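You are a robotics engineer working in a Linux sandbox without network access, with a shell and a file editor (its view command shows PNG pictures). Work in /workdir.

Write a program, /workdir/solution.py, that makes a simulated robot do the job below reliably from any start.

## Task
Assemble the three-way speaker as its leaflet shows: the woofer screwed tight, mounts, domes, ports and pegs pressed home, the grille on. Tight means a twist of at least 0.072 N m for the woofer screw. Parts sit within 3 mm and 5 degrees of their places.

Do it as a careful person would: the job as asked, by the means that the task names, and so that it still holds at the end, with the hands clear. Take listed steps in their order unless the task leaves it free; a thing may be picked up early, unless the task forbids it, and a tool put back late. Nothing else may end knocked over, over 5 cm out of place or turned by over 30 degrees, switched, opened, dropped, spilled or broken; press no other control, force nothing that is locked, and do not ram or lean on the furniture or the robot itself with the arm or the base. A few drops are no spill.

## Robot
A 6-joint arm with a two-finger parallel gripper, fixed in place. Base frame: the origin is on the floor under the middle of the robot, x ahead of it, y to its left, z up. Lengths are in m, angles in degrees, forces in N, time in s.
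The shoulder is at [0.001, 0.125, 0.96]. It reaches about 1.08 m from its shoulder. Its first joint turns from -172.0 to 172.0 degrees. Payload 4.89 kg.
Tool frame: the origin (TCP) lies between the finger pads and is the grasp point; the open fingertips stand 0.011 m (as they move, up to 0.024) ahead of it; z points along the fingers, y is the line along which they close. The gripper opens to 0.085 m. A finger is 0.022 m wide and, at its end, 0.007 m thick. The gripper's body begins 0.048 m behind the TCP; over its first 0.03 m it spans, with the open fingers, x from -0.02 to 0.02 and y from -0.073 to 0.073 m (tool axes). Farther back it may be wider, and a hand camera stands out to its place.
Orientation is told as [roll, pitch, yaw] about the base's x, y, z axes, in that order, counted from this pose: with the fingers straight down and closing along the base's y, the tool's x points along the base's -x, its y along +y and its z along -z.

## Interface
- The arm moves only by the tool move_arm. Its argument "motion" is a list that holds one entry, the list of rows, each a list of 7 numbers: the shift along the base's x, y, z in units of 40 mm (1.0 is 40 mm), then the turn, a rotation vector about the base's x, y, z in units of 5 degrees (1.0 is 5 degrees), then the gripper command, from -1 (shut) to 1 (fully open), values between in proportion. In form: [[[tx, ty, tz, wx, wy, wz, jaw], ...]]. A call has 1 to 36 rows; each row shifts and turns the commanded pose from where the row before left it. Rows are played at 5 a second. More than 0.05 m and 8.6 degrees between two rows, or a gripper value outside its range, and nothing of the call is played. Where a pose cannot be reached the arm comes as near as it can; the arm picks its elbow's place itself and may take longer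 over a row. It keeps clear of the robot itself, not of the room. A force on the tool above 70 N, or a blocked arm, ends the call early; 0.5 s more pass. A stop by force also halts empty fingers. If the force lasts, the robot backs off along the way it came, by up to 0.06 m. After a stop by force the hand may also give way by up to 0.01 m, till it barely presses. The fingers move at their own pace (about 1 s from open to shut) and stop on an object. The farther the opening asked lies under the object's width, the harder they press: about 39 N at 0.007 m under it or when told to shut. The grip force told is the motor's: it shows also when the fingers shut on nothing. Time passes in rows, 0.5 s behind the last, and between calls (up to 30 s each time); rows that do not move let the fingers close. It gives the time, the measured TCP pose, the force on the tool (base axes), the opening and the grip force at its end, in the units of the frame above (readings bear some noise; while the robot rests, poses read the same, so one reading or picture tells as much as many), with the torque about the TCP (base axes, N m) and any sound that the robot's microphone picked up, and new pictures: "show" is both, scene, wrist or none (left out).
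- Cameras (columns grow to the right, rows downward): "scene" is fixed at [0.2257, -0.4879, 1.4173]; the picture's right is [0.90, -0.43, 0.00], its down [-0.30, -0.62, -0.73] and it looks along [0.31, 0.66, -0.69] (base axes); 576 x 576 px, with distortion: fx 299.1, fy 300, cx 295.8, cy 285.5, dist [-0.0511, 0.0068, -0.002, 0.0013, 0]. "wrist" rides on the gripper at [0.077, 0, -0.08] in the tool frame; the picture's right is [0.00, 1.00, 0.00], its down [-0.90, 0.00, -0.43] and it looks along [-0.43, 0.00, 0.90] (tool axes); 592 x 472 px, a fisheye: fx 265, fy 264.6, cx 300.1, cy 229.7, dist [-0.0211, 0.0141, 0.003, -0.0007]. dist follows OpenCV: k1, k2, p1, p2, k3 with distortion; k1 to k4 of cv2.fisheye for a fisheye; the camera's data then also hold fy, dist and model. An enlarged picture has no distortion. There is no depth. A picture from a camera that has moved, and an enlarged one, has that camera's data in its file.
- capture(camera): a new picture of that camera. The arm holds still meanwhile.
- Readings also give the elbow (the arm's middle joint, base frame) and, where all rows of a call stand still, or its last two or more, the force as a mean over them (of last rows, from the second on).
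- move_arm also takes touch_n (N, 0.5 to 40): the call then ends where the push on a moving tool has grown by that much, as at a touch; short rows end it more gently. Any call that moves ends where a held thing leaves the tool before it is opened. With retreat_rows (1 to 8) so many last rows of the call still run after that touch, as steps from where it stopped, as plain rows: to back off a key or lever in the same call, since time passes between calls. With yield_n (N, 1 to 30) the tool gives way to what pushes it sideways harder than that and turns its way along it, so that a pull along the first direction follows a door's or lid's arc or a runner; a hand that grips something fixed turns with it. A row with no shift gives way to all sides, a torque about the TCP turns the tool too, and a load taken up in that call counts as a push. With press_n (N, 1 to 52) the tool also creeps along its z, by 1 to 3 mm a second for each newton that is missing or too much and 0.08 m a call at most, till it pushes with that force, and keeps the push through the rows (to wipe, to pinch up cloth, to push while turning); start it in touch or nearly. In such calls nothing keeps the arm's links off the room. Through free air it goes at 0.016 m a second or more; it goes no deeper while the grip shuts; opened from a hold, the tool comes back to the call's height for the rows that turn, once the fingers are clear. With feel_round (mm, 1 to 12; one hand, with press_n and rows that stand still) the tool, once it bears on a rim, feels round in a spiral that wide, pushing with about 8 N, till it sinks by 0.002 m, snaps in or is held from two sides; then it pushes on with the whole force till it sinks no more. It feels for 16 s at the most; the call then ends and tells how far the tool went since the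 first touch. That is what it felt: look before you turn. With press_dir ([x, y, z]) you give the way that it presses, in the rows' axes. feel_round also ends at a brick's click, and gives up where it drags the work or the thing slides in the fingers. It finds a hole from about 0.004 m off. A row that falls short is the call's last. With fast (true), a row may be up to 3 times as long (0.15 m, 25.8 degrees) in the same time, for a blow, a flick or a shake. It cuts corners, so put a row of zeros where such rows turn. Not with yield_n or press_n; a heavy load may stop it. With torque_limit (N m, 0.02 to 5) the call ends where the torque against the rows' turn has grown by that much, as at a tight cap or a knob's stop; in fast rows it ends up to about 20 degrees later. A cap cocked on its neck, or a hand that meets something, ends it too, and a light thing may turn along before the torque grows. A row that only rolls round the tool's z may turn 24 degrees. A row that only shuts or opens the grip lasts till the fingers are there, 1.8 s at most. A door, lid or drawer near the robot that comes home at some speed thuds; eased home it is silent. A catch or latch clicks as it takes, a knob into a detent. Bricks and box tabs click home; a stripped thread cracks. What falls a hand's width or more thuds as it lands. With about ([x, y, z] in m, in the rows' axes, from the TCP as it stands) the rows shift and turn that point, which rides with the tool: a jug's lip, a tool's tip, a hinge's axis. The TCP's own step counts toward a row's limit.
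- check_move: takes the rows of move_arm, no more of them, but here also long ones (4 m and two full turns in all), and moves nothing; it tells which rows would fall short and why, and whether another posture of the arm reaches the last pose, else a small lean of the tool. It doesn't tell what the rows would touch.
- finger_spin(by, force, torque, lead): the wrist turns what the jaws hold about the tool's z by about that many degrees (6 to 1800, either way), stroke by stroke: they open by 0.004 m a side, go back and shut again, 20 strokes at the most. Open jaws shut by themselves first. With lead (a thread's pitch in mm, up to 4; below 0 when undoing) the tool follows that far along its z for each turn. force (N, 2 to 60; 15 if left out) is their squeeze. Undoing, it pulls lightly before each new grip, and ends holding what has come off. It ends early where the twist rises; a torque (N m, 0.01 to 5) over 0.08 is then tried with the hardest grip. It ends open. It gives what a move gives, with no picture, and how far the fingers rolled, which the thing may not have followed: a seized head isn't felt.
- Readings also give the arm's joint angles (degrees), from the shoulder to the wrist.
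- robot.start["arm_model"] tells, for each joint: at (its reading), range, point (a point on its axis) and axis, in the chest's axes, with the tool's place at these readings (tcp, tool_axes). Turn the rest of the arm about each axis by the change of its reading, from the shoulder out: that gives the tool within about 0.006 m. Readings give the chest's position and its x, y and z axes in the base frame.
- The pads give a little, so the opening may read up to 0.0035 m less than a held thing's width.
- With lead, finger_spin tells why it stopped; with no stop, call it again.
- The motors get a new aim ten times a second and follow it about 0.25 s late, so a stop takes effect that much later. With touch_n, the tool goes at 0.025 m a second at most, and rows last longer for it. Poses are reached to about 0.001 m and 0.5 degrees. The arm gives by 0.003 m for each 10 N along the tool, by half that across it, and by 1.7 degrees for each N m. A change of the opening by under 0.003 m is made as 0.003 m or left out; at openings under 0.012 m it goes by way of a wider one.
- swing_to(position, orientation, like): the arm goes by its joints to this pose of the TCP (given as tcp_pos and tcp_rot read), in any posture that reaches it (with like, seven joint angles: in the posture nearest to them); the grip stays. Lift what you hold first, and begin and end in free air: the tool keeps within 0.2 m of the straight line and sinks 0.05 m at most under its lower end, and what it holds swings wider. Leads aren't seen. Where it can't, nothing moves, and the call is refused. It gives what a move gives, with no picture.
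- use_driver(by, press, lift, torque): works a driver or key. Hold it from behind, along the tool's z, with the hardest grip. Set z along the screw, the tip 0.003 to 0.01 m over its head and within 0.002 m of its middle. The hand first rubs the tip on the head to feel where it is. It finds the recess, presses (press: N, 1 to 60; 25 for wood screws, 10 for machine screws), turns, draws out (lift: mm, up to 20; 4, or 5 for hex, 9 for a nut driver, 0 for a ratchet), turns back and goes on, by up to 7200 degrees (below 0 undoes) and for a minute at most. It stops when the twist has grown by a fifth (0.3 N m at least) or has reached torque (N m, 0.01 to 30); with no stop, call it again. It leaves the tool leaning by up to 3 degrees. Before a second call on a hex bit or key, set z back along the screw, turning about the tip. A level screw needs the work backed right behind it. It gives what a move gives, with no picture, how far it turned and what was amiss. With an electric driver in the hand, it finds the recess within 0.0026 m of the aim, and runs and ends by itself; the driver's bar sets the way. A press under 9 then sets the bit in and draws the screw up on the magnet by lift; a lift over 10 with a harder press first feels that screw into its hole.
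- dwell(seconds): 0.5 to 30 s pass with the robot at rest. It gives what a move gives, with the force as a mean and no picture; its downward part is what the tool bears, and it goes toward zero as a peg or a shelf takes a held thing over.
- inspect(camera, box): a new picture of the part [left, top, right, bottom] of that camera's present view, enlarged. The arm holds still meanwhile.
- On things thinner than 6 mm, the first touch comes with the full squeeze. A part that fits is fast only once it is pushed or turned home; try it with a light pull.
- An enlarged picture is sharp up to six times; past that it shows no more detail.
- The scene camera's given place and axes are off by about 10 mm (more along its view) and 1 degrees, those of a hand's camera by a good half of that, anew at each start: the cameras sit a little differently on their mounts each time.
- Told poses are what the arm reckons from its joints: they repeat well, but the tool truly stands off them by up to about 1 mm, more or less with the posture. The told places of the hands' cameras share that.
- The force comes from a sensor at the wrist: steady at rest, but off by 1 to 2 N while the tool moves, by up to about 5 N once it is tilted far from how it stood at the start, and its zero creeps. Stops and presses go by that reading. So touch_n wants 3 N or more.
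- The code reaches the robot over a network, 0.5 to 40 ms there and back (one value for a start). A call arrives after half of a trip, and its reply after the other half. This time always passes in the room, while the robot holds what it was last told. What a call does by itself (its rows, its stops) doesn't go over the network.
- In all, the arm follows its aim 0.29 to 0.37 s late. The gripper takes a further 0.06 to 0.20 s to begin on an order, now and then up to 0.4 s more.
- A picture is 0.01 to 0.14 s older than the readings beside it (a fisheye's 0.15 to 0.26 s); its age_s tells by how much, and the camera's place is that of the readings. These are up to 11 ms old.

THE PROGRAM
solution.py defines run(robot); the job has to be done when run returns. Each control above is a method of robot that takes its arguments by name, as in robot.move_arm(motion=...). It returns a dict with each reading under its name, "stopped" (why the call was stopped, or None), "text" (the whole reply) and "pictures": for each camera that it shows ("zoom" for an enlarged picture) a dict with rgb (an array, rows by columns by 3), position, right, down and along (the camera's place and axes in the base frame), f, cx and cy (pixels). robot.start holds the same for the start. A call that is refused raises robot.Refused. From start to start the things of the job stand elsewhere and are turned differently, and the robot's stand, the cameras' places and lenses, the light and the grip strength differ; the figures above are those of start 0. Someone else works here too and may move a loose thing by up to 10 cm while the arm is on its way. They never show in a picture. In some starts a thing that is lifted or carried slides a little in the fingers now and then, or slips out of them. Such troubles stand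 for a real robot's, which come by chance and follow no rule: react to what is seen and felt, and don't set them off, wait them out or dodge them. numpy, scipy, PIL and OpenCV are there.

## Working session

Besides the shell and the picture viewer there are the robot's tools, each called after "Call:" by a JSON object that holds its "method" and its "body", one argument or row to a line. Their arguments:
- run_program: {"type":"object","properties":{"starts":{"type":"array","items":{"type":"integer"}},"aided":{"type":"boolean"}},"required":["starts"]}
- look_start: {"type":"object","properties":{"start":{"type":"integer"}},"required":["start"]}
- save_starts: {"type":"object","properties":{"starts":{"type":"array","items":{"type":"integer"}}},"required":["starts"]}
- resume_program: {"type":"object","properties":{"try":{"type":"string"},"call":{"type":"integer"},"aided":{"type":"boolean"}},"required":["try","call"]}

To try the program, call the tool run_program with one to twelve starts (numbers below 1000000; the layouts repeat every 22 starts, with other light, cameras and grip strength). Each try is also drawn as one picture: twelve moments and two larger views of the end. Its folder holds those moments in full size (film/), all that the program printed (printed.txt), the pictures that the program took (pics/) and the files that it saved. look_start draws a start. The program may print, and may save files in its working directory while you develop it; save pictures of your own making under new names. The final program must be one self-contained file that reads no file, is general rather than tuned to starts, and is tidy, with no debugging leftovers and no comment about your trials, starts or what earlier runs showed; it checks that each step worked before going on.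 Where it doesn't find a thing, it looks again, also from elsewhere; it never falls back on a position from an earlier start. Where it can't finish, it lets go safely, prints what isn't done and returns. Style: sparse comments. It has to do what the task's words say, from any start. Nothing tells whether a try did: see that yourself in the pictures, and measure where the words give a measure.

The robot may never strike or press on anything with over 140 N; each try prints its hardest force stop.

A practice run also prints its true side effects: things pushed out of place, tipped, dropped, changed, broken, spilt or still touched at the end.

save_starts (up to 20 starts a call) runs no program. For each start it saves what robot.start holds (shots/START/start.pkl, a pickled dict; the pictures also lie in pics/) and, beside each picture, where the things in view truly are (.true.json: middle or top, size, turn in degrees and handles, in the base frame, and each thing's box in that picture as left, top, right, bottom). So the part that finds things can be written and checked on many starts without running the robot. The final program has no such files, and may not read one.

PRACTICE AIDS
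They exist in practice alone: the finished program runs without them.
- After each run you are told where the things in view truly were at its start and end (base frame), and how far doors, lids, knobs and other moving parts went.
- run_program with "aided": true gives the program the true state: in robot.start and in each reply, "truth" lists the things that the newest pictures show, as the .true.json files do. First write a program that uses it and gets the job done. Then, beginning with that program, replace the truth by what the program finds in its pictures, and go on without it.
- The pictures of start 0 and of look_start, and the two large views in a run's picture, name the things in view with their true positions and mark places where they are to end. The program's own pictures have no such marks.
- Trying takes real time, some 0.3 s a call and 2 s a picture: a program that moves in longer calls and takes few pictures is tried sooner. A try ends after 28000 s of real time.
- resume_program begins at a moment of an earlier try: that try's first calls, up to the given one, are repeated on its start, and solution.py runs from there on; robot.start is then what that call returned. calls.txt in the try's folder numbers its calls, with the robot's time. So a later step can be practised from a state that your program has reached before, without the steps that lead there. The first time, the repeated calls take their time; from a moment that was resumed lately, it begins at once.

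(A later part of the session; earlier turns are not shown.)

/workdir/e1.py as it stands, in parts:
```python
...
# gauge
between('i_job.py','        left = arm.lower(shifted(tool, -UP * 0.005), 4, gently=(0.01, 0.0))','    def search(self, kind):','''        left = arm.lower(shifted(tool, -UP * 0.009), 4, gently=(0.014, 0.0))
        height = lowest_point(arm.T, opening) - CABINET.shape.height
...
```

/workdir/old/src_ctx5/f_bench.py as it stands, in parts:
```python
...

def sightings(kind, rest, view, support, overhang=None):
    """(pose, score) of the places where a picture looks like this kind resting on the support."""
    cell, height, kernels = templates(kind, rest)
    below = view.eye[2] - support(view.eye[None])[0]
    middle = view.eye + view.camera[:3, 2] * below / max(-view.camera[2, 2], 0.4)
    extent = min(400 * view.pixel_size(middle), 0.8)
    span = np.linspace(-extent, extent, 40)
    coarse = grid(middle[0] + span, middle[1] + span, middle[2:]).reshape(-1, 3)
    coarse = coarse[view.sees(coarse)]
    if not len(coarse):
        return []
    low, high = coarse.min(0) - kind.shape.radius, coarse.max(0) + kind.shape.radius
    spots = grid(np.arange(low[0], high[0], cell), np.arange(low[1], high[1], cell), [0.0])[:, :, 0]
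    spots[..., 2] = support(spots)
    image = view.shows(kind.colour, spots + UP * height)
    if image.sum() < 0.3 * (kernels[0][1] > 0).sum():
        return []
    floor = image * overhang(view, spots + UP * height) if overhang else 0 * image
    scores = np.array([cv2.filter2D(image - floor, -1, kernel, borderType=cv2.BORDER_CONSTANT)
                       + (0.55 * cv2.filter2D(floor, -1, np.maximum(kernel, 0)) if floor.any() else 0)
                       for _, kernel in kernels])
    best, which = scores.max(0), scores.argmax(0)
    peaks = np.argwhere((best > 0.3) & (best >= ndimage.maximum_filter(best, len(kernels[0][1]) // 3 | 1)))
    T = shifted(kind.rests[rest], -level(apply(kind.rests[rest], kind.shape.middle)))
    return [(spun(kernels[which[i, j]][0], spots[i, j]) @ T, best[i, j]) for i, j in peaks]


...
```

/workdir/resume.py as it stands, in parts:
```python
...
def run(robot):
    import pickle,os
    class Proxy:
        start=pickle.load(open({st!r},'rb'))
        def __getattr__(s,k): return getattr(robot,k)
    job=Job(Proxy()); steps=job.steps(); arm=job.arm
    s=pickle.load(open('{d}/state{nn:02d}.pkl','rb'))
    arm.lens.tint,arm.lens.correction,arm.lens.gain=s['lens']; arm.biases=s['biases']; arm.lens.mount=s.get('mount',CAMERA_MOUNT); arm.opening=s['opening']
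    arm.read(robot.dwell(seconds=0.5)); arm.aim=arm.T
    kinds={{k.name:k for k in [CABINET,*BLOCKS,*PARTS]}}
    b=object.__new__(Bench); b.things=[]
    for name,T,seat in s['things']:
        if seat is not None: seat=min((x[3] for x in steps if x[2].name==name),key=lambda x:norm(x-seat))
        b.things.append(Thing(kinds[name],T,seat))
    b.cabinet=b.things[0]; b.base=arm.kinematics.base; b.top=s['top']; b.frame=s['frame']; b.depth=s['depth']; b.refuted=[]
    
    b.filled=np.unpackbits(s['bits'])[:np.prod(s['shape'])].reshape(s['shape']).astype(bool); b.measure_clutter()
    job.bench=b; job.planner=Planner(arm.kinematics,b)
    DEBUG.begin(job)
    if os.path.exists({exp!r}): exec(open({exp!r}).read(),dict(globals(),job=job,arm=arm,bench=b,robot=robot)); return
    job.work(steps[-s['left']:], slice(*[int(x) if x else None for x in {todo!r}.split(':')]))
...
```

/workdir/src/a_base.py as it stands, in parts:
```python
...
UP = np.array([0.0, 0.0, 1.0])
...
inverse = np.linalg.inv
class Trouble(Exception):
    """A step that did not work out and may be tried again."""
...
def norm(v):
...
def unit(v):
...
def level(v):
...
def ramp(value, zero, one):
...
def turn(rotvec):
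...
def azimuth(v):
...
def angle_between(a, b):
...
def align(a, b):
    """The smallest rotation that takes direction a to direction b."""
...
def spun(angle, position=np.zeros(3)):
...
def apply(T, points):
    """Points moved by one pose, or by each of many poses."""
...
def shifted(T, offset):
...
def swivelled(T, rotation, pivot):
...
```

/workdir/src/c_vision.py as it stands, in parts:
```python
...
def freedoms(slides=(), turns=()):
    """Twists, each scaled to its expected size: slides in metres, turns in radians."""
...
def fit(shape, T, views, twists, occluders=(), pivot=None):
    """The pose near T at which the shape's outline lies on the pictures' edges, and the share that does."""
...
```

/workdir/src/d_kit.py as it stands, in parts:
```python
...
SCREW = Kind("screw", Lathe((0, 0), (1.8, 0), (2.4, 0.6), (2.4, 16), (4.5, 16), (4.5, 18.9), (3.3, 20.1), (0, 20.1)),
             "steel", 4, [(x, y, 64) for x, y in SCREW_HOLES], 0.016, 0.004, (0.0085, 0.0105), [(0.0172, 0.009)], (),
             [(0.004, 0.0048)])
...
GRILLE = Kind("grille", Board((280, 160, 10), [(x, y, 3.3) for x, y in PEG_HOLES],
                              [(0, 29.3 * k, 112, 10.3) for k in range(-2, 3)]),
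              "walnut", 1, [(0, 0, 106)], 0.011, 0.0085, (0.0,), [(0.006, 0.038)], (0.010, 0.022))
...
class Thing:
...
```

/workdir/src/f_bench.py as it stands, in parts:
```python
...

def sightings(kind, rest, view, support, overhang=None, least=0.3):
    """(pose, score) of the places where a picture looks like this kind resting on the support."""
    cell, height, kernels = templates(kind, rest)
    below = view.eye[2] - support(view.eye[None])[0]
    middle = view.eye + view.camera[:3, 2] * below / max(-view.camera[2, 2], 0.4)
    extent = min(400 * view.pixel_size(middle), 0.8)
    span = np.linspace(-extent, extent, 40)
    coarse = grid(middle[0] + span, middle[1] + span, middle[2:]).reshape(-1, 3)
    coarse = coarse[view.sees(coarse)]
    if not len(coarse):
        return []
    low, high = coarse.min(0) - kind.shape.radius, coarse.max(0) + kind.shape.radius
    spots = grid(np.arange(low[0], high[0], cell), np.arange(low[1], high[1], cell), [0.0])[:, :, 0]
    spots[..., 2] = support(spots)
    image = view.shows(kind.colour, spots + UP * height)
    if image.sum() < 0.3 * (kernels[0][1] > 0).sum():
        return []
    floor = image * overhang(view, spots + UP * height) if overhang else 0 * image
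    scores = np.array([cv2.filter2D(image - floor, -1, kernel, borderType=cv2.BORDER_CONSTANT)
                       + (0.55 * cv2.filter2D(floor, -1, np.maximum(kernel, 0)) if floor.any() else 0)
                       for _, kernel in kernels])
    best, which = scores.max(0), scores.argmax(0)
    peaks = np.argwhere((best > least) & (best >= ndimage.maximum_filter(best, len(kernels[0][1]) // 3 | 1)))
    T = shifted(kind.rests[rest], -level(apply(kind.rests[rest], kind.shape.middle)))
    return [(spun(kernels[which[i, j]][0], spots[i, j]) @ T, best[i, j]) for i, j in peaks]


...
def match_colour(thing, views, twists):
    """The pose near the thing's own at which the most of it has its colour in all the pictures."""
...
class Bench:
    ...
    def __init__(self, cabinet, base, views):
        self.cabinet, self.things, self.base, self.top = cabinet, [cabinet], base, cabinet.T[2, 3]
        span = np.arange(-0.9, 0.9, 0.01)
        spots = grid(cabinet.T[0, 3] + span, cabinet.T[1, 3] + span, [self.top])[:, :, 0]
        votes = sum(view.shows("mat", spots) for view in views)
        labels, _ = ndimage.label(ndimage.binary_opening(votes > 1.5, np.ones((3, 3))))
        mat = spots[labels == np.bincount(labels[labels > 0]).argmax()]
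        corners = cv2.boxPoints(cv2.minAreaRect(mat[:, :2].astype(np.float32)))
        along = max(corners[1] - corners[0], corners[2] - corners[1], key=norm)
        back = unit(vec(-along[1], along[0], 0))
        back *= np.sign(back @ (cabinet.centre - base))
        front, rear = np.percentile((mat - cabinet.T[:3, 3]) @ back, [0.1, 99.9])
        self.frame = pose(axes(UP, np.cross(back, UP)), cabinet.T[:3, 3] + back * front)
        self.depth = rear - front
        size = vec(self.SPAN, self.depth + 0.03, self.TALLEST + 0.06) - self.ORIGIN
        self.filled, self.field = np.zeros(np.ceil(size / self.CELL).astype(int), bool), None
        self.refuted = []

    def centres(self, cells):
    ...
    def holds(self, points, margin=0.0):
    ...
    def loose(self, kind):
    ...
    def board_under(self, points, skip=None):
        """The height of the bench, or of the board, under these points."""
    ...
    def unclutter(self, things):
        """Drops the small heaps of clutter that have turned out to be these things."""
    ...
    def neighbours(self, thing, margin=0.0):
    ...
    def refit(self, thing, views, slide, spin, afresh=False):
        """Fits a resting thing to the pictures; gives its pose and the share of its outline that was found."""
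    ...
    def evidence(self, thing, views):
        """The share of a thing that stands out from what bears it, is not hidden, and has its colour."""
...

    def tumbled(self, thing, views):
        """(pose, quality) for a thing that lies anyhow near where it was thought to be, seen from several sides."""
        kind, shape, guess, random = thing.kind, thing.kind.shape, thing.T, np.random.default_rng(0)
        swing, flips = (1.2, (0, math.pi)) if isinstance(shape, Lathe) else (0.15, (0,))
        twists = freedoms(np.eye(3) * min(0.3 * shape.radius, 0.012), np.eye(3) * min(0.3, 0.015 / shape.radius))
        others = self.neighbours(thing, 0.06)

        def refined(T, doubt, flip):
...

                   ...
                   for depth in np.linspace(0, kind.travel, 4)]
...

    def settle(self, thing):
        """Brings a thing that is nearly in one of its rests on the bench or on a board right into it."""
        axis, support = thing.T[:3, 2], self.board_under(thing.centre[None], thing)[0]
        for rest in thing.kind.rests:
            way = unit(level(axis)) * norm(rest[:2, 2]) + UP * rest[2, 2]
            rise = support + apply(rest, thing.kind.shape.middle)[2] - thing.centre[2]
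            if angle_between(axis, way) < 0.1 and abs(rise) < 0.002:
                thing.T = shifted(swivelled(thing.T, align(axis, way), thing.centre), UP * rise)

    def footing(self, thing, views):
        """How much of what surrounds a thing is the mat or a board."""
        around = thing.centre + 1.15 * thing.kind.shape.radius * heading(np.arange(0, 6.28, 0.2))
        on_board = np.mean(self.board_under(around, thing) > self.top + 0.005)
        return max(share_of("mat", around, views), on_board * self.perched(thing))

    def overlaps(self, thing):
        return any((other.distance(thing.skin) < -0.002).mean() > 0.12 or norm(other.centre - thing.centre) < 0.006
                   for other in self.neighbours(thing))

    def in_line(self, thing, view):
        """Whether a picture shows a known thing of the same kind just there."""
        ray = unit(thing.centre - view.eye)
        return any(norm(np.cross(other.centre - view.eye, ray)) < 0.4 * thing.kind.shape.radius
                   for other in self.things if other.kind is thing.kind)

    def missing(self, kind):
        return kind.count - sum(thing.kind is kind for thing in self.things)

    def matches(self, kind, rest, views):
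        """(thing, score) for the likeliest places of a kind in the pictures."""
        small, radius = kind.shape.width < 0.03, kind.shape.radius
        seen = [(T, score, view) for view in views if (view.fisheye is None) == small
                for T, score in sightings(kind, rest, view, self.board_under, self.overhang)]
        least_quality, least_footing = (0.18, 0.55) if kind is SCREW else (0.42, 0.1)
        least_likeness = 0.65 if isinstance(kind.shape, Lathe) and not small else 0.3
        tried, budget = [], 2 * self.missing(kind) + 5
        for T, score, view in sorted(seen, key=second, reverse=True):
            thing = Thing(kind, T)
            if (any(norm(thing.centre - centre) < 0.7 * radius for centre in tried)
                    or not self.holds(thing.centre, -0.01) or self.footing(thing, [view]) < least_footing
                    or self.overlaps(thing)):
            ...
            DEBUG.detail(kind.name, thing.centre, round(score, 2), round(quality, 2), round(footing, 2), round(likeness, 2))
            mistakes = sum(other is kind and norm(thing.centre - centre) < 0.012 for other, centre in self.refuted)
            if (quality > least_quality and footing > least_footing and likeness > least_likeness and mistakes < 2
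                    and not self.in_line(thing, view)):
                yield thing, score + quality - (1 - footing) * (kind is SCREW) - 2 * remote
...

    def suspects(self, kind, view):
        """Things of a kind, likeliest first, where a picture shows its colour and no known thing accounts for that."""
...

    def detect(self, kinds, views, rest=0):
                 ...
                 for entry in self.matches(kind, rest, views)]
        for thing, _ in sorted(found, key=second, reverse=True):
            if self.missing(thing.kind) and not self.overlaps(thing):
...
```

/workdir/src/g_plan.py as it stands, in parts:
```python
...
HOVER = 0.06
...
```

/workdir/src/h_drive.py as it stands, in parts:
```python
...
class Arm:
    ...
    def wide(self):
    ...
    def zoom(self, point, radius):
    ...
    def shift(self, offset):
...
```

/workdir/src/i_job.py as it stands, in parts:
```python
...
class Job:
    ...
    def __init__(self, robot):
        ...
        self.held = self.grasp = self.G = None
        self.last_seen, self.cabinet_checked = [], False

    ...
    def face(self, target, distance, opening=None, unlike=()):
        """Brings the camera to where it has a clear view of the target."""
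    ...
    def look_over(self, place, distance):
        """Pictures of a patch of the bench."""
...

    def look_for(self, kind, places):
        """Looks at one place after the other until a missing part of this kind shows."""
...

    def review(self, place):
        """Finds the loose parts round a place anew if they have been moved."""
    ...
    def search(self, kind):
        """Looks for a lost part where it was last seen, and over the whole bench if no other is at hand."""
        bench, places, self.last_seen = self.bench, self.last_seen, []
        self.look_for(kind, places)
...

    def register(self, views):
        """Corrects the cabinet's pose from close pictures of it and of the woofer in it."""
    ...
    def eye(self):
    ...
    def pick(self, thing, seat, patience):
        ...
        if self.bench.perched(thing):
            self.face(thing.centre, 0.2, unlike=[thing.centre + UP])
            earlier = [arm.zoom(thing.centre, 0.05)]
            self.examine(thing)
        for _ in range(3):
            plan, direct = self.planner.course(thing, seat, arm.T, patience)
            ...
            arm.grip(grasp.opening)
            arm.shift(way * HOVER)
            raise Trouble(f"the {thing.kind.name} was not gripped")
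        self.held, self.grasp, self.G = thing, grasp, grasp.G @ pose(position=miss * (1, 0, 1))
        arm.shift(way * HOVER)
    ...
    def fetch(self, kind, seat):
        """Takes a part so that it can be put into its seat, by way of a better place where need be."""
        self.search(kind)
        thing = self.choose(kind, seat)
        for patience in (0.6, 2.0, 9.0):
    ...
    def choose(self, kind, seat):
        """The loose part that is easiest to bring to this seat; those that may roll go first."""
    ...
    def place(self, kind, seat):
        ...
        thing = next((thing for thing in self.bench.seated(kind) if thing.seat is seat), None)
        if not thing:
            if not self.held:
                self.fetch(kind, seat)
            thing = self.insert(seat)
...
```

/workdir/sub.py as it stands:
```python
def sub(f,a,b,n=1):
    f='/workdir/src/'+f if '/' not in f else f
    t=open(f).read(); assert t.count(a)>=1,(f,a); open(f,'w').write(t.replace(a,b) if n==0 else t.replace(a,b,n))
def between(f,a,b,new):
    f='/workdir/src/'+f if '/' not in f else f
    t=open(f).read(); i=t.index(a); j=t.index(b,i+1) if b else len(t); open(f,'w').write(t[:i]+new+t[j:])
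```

```bash
cd /workdir && python3 - <<'EOF'
from sub import *
between('f_bench.py','''    def tumbled(self, thing, views):''','''    def footing(self, thing, views):''','''    def settle(self, thing):
        """Brings a thing that is nearly in one of its rests right into it; tells whether it was."""
        axis, support = thing.T[:3, 2], self.board_under(thing.centre[None], thing)[0]
        for rest in thing.kind.rests:
            way = unit(level(axis)) * norm(rest[:2, 2]) + UP * rest[2, 2]
            rise = support + apply(rest, thing.kind.shape.middle)[2] - thing.centre[2]
            if angle_between(axis, way) < 0.1 and abs(rise) < 0.002:
                thing.T = shifted(swivelled(thing.T, align(axis, way), thing.centre), UP * rise)
                return True
        return False

    def fit_anyhow(self, thing, views):
        """Finds how a thing lies, whichever way that is, in pictures from several sides; tells whether it is there."""
        kind, shape, others = thing.kind, thing.kind.shape, self.neighbours(thing, 0.06)
        swing, flips = (1.2, (0, math.pi)) if isinstance(shape, Lathe) else (0.15, (0,))
        twists = freedoms(np.eye(3) * min(0.3 * shape.radius, 0.012), np.eye(3) * min(0.3, 0.015 / shape.radius))

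        def refined(T, doubt, flip):
            T = swivelled(T, turn(flip * T[:3, 0]), apply(T, shape.middle))
            thing.T, quality = fit(shape, T, views, doubt * twists, others)
            quality *= (1 + 0.1 * self.settle(thing)) * (1 - 0.6 * self.overlaps(thing))
            return thing.T, quality * ramp(self.evidence(thing, views), 0.04, 0.16)

        turns = turn(swing * np.random.default_rng(0).normal(size=(14, 3)))
        starts = [thing.T] + [match_colour(Thing(kind, T), views, freedoms(np.eye(3) * 0.01, np.eye(3) * swing / 4))
                              for T in swivelled(thing.T, turns, thing.centre)]
        starts += [spun(azimuth(thing.T[:3, 0]), thing.centre - shape.middle - UP * depth)
                   for depth in np.linspace(0, kind.travel, 4)]
        fits = [refined(T, 0.6, flip) for T, flip in product(starts, flips)]
        for doubt in (1, 0.5, 0.2):
            fits += [refined(T, doubt, flip) for (T, _), flip in product(sorted(fits, key=second)[-5:], flips)]
        thing.T, quality = max(fits, key=second)
        DEBUG.fit("anyhow", thing, thing.T, quality, views, "axis", thing.T[:3, 2], "at", apply(inverse(self.cabinet.T), thing.centre) * 1000, "evidence", self.evidence(thing, views), "mat", self.footing(thing, views))
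        on_mat = kind is SCREW and thing.centre[2] < self.top + 0.015 and self.footing(thing, views) > 0.55
        return quality > (0.28 if on_mat else 0.48)

    def stands_in(self, thing, seat):
        """Whether a turned part stands well in this seat's hole."""
        T, kind = inverse(self.cabinet.T) @ thing.T, thing.kind
        astray = norm(apply(inverse(T), seat + UP * kind.travel)[:2])
        depth = seat[2] + kind.travel - T[2, 3]
        return isinstance(kind.shape, Lathe) and T[2, 2] > 0.98 and astray < 0.0025 and depth > kind.entry + 0.001

''')
sub('f_bench.py','''    def matches(self, kind, rest, views):
        """(thing, score) for the likeliest places of a kind in the pictures."""
        small, radius = kind.shape.width < 0.03, kind.shape.radius
        seen = [(T, score, view) for view in views if (view.fisheye is None) == small
                for T, score in sightings(kind, rest, view, self.board_under, self.overhang)]
''','''    def glimpses(self, kind, rests, views, least):
        """(pose, score, view) where the pictures look like a kind in one of these rests, likeliest first."""
        return sorted(((T, score, view) for view in views if (view.fisheye is None) == (kind.shape.width < 0.03)
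                       for rest in rests for T, score in sightings(kind, rest, view, self.board_under, self.overhang)
                       if score > least), key=second, reverse=True)

    def matches(self, kind, views):
        """(thing, score) for the places where the pictures show a kind resting as it is laid out."""
        small, radius = kind.shape.width < 0.03, kind.shape.radius
''')
sub('f_bench.py','for T, score, view in sorted(seen, key=second, reverse=True):\n            thing = Thing(kind, T)\n            if (any','for T, score, view in self.glimpses(kind, [0], views, 0.3):\n            thing = Thing(kind, T)\n            if (any')
sub('f_bench.py','''            mistakes = sum(other is kind and norm(thing.centre - centre) < 0.012 for other, centre in self.refuted)
            if (quality > least_quality and footing > least_footing and likeness > least_likeness and mistakes < 2
''','''            if (quality > least_quality and footing > least_footing and likeness > least_likeness
''')
between('f_bench.py','''    def suspects(self, kind, view):''','''        for thing, _ in sorted(found''','''    def suspects(self, kind, views):
        """(thing, score) where the pictures show a kind's colour and no known thing of that kind accounts for it."""
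        for T, score, view in self.glimpses(kind, range(len(kind.rests)), views, 0.15):
            thing = Thing(kind, T)
            borne = self.board_under(thing.centre[None])[0] > self.top or self.footing(thing, [view]) > 0.3
            if borne and self.holds(thing.centre, -0.01) and not self.in_line(thing, view):
                yield thing, score

    def detect(self, kinds, views):
        """Adds the best matches of these kinds to the things, as far as any are missing."""
        found = [entry for kind in kinds if self.missing(kind) for entry in self.matches(kind, views)]
''')
sub('f_bench.py','peaks = np.argwhere((best > least) &','peaks = np.argwhere((best > 0.15) &')
sub('f_bench.py','def sightings(kind, rest, view, support, overhang=None, least=0.3):','def sightings(kind, rest, view, support, overhang=None):')
sub('f_bench.py','''        self.refuted = []
''','')
between('i_job.py','''    def look_for(self, kind, places):''','''    def review(self''','''    def close_up(self, thing, margin):
        radius = 1.5 * thing.kind.shape.radius + margin
        return self.arm.wide() if thing.kind is GRILLE else self.arm.zoom(thing.centre, radius)

    def verify(self, thing):
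        """Looks at a thing from three sides; gives the pictures, or none if it is not there."""
        centre, views = thing.centre, []
        for _ in range(3):
            with suppress(Trouble):
                self.face(centre, 0.19 + 1.2 * thing.kind.shape.radius, unlike=[view.eye for view in views])
                views.append(self.close_up(thing, 0.025))
        if len(views) > 1 and self.bench.fit_anyhow(thing, views):
            return views
        self.bench.things.remove(thing)
        self.refuted.append(centre)
        return []

    def adopt(self, candidates, count):
        """Verifies so many of the likeliest candidates, till one turns out to be there."""
        for thing, _ in sorted(candidates, key=second, reverse=True):
            radius = 0.006 + 0.3 * min(thing.kind.shape.radius, 0.04)
            if count and all(norm(level(thing.centre - centre)) > radius for centre in self.refuted):
                count -= 1
                self.bench.things.append(thing)
                if self.verify(thing):
                    self.bench.unclutter([thing])
                    return True
        return False

    def look_for(self, kind, places, origin):
        """Looks at one place after the other until a missing part shows; then at what might be one, however it lies."""
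        bench, suspects = self.bench, []
        for place in places if bench.missing(kind) else ():
            views = self.look_over(place, 0.4 if kind is GRILLE else 0.3)
            if self.adopt(bench.matches(kind, views), 2):
                return True
            suspects += [(thing, score - 2 * min(norm(level(thing.centre - origin)), 0.15))
                         for thing, score in bench.suspects(kind, views)]
        return self.adopt(suspects, 3 + len(places) // 3)

''')
between('i_job.py','''        bench, places, self.last_seen = self.bench, self.last_seen, []''','''    def register(self''','''        bench, places, self.last_seen, self.refuted = self.bench, self.last_seen, [], []
        origin = [bench.cabinet.centre, *places][-1]
        self.look_for(kind, places, origin)
        tiles = sorted(bench.tiles(), key=lambda tile: norm(tile - origin))
        if not bench.loose(kind) and not self.look_for(kind, [*tiles, bench.cabinet.centre], origin):
            raise Trouble(f"no loose {kind.name} was found", tries=4)

    def forget(self, thing):
        self.bench.things.remove(thing)
        self.last_seen.append(thing.centre)

    def examine(self, thing, earlier=()):
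        """Corrects the pose of a loose thing from where the camera is."""
        views = [self.close_up(thing, 0.012), *earlier]
        T, quality = self.bench.refit(thing, views, 0.002, min(0.08, 0.004 / thing.kind.shape.radius), afresh=True)
        DEBUG.fit("examine", thing, T, quality, views)
        if quality < (0.24 if thing.kind is SCREW else 0.42):
            self.forget(thing)
            raise Trouble(f"the {thing.kind.name} is not where it was")
        thing.T = T

''')
sub('i_job.py','''        self.last_seen, self.cabinet_checked = [], False''','''        self.last_seen, self.refuted, self.cabinet_checked = [], [], False''')
sub('i_job.py','''            self.face(thing.centre, 0.2, unlike=[thing.centre + UP])
            earlier = [arm.zoom(thing.centre, 0.05)]
            self.examine(thing)
''','''            place, earlier = thing.centre, self.verify(thing)[-1:]
            if not earlier:
                self.last_seen.append(place)
                raise Trouble(f"the {thing.kind.name} is not where it was")
''')
sub('i_job.py','''            arm.shift(way * HOVER)
            raise Trouble(f"the {thing.kind.name} was not gripped")''','''            arm.shift(way * HOVER)
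            self.forget(thing)
            raise Trouble(f"the {thing.kind.name} was not gripped")''')
sub('i_job.py','''        self.search(kind)
        thing = self.choose(kind, seat)''','''        thing = self.choose(kind, seat)''')
sub('i_job.py','''        if not thing:
            if not self.held:
                self.fetch(kind, seat)''','''        if not thing and not self.held:
            self.search(kind)
            thing = next((thing for thing in self.bench.loose(kind) if self.bench.stands_in(thing, seat)), None)
        if thing:
            thing.seat = seat
        else:
            if not self.held:
                self.fetch(kind, seat)''')
EOF
grep -n "sightings(" src/*.py; sed -i 's/; b.refuted=\[\]//' resume.py; grep -n "refuted" src/*.py resume.py
```

```text
src/f_bench.py:36:def sightings(kind, rest, view, support, overhang=None):
src/f_bench.py:66:            for entry in sightings(CABINET, 0, view, lambda spots: np.full(spots.shape[:-1], height))]
src/f_bench.py:343:                       for rest in rests for T, score in sightings(kind, rest, view, self.board_under, self.overhang)
src/i_job.py:237:        seen = sorted(sightings(CABINET, 0, view, lambda spots: np.full(spots.shape[:-1], bench.top)), key=second)
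src/i_job.py:84:        self.last_seen, self.refuted, self.cabinet_checked = [], [], False
src/i_job.py:155:        self.refuted.append(centre)
src/i_job.py:162:            if count and all(norm(level(thing.centre - centre)) > radius for centre in self.refuted):
src/i_job.py:194:        bench, places, self.last_seen, self.refuted = self.bench, self.last_seen, [], []
```

```bash
cd /workdir && ls && wc -l src/* && cat src/f_bench.py
```

```text
E1.pkl
__pycache__
build.py
collect.py
data
dbg.py
dev.py
drop.py
e1.py
e2.py
e3.py
held.pkl
lg
lib.py
mont.py
o1
o2
o2.npy
old
pics
resume.py
runs
shots
show.py
show_truth.py
solution.py
src
start0
sub.py
t1.py
t10.py
t11.py
t12.py
t13.py
t14.py
t15.py
t16.py
t17.py
t18.py
t19.py
t2.py
t20.py
t21.py
t22.py
t23.py
t24.py
t25.py
t26.py
t27.py
t28.py
t29.py
t3.py
t30.py
t31.py
t32.py
t33.py
t34.py
t35.py
t36.py
t37.py
t38.py
t39.py
t4.py
t40.py
t41.py
t42.py
t43.py
t44.py
t45.py
t46.py
t47.py
t48.py
t49.py
t5.py
t50.py
t51.py
t52.py
t53.py
t54.py
t55.py
t56.py
t57.py
t58.py
t59.py
t6.py
t60.py
t61.py
t62.py
t63.py
t64.py
t65.py
t66.py
t67.py
t68.py
t69.py
t7.py
t70.py
t71.py
t8.py
t9.py
tr
tumbled_truth.pkl
v
x1.py
      0 src/__pycache__
    135 src/a_base.py
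    176 src/b_shapes.py
    235 src/c_vision.py
    102 src/d_kit.py
    117 src/e_arm.py
    387 src/f_bench.py
    341 src/g_plan.py
    164 src/h_drive.py
    607 src/i_job.py
   2264 totalwc: src/__pycache__: Is a directory
```

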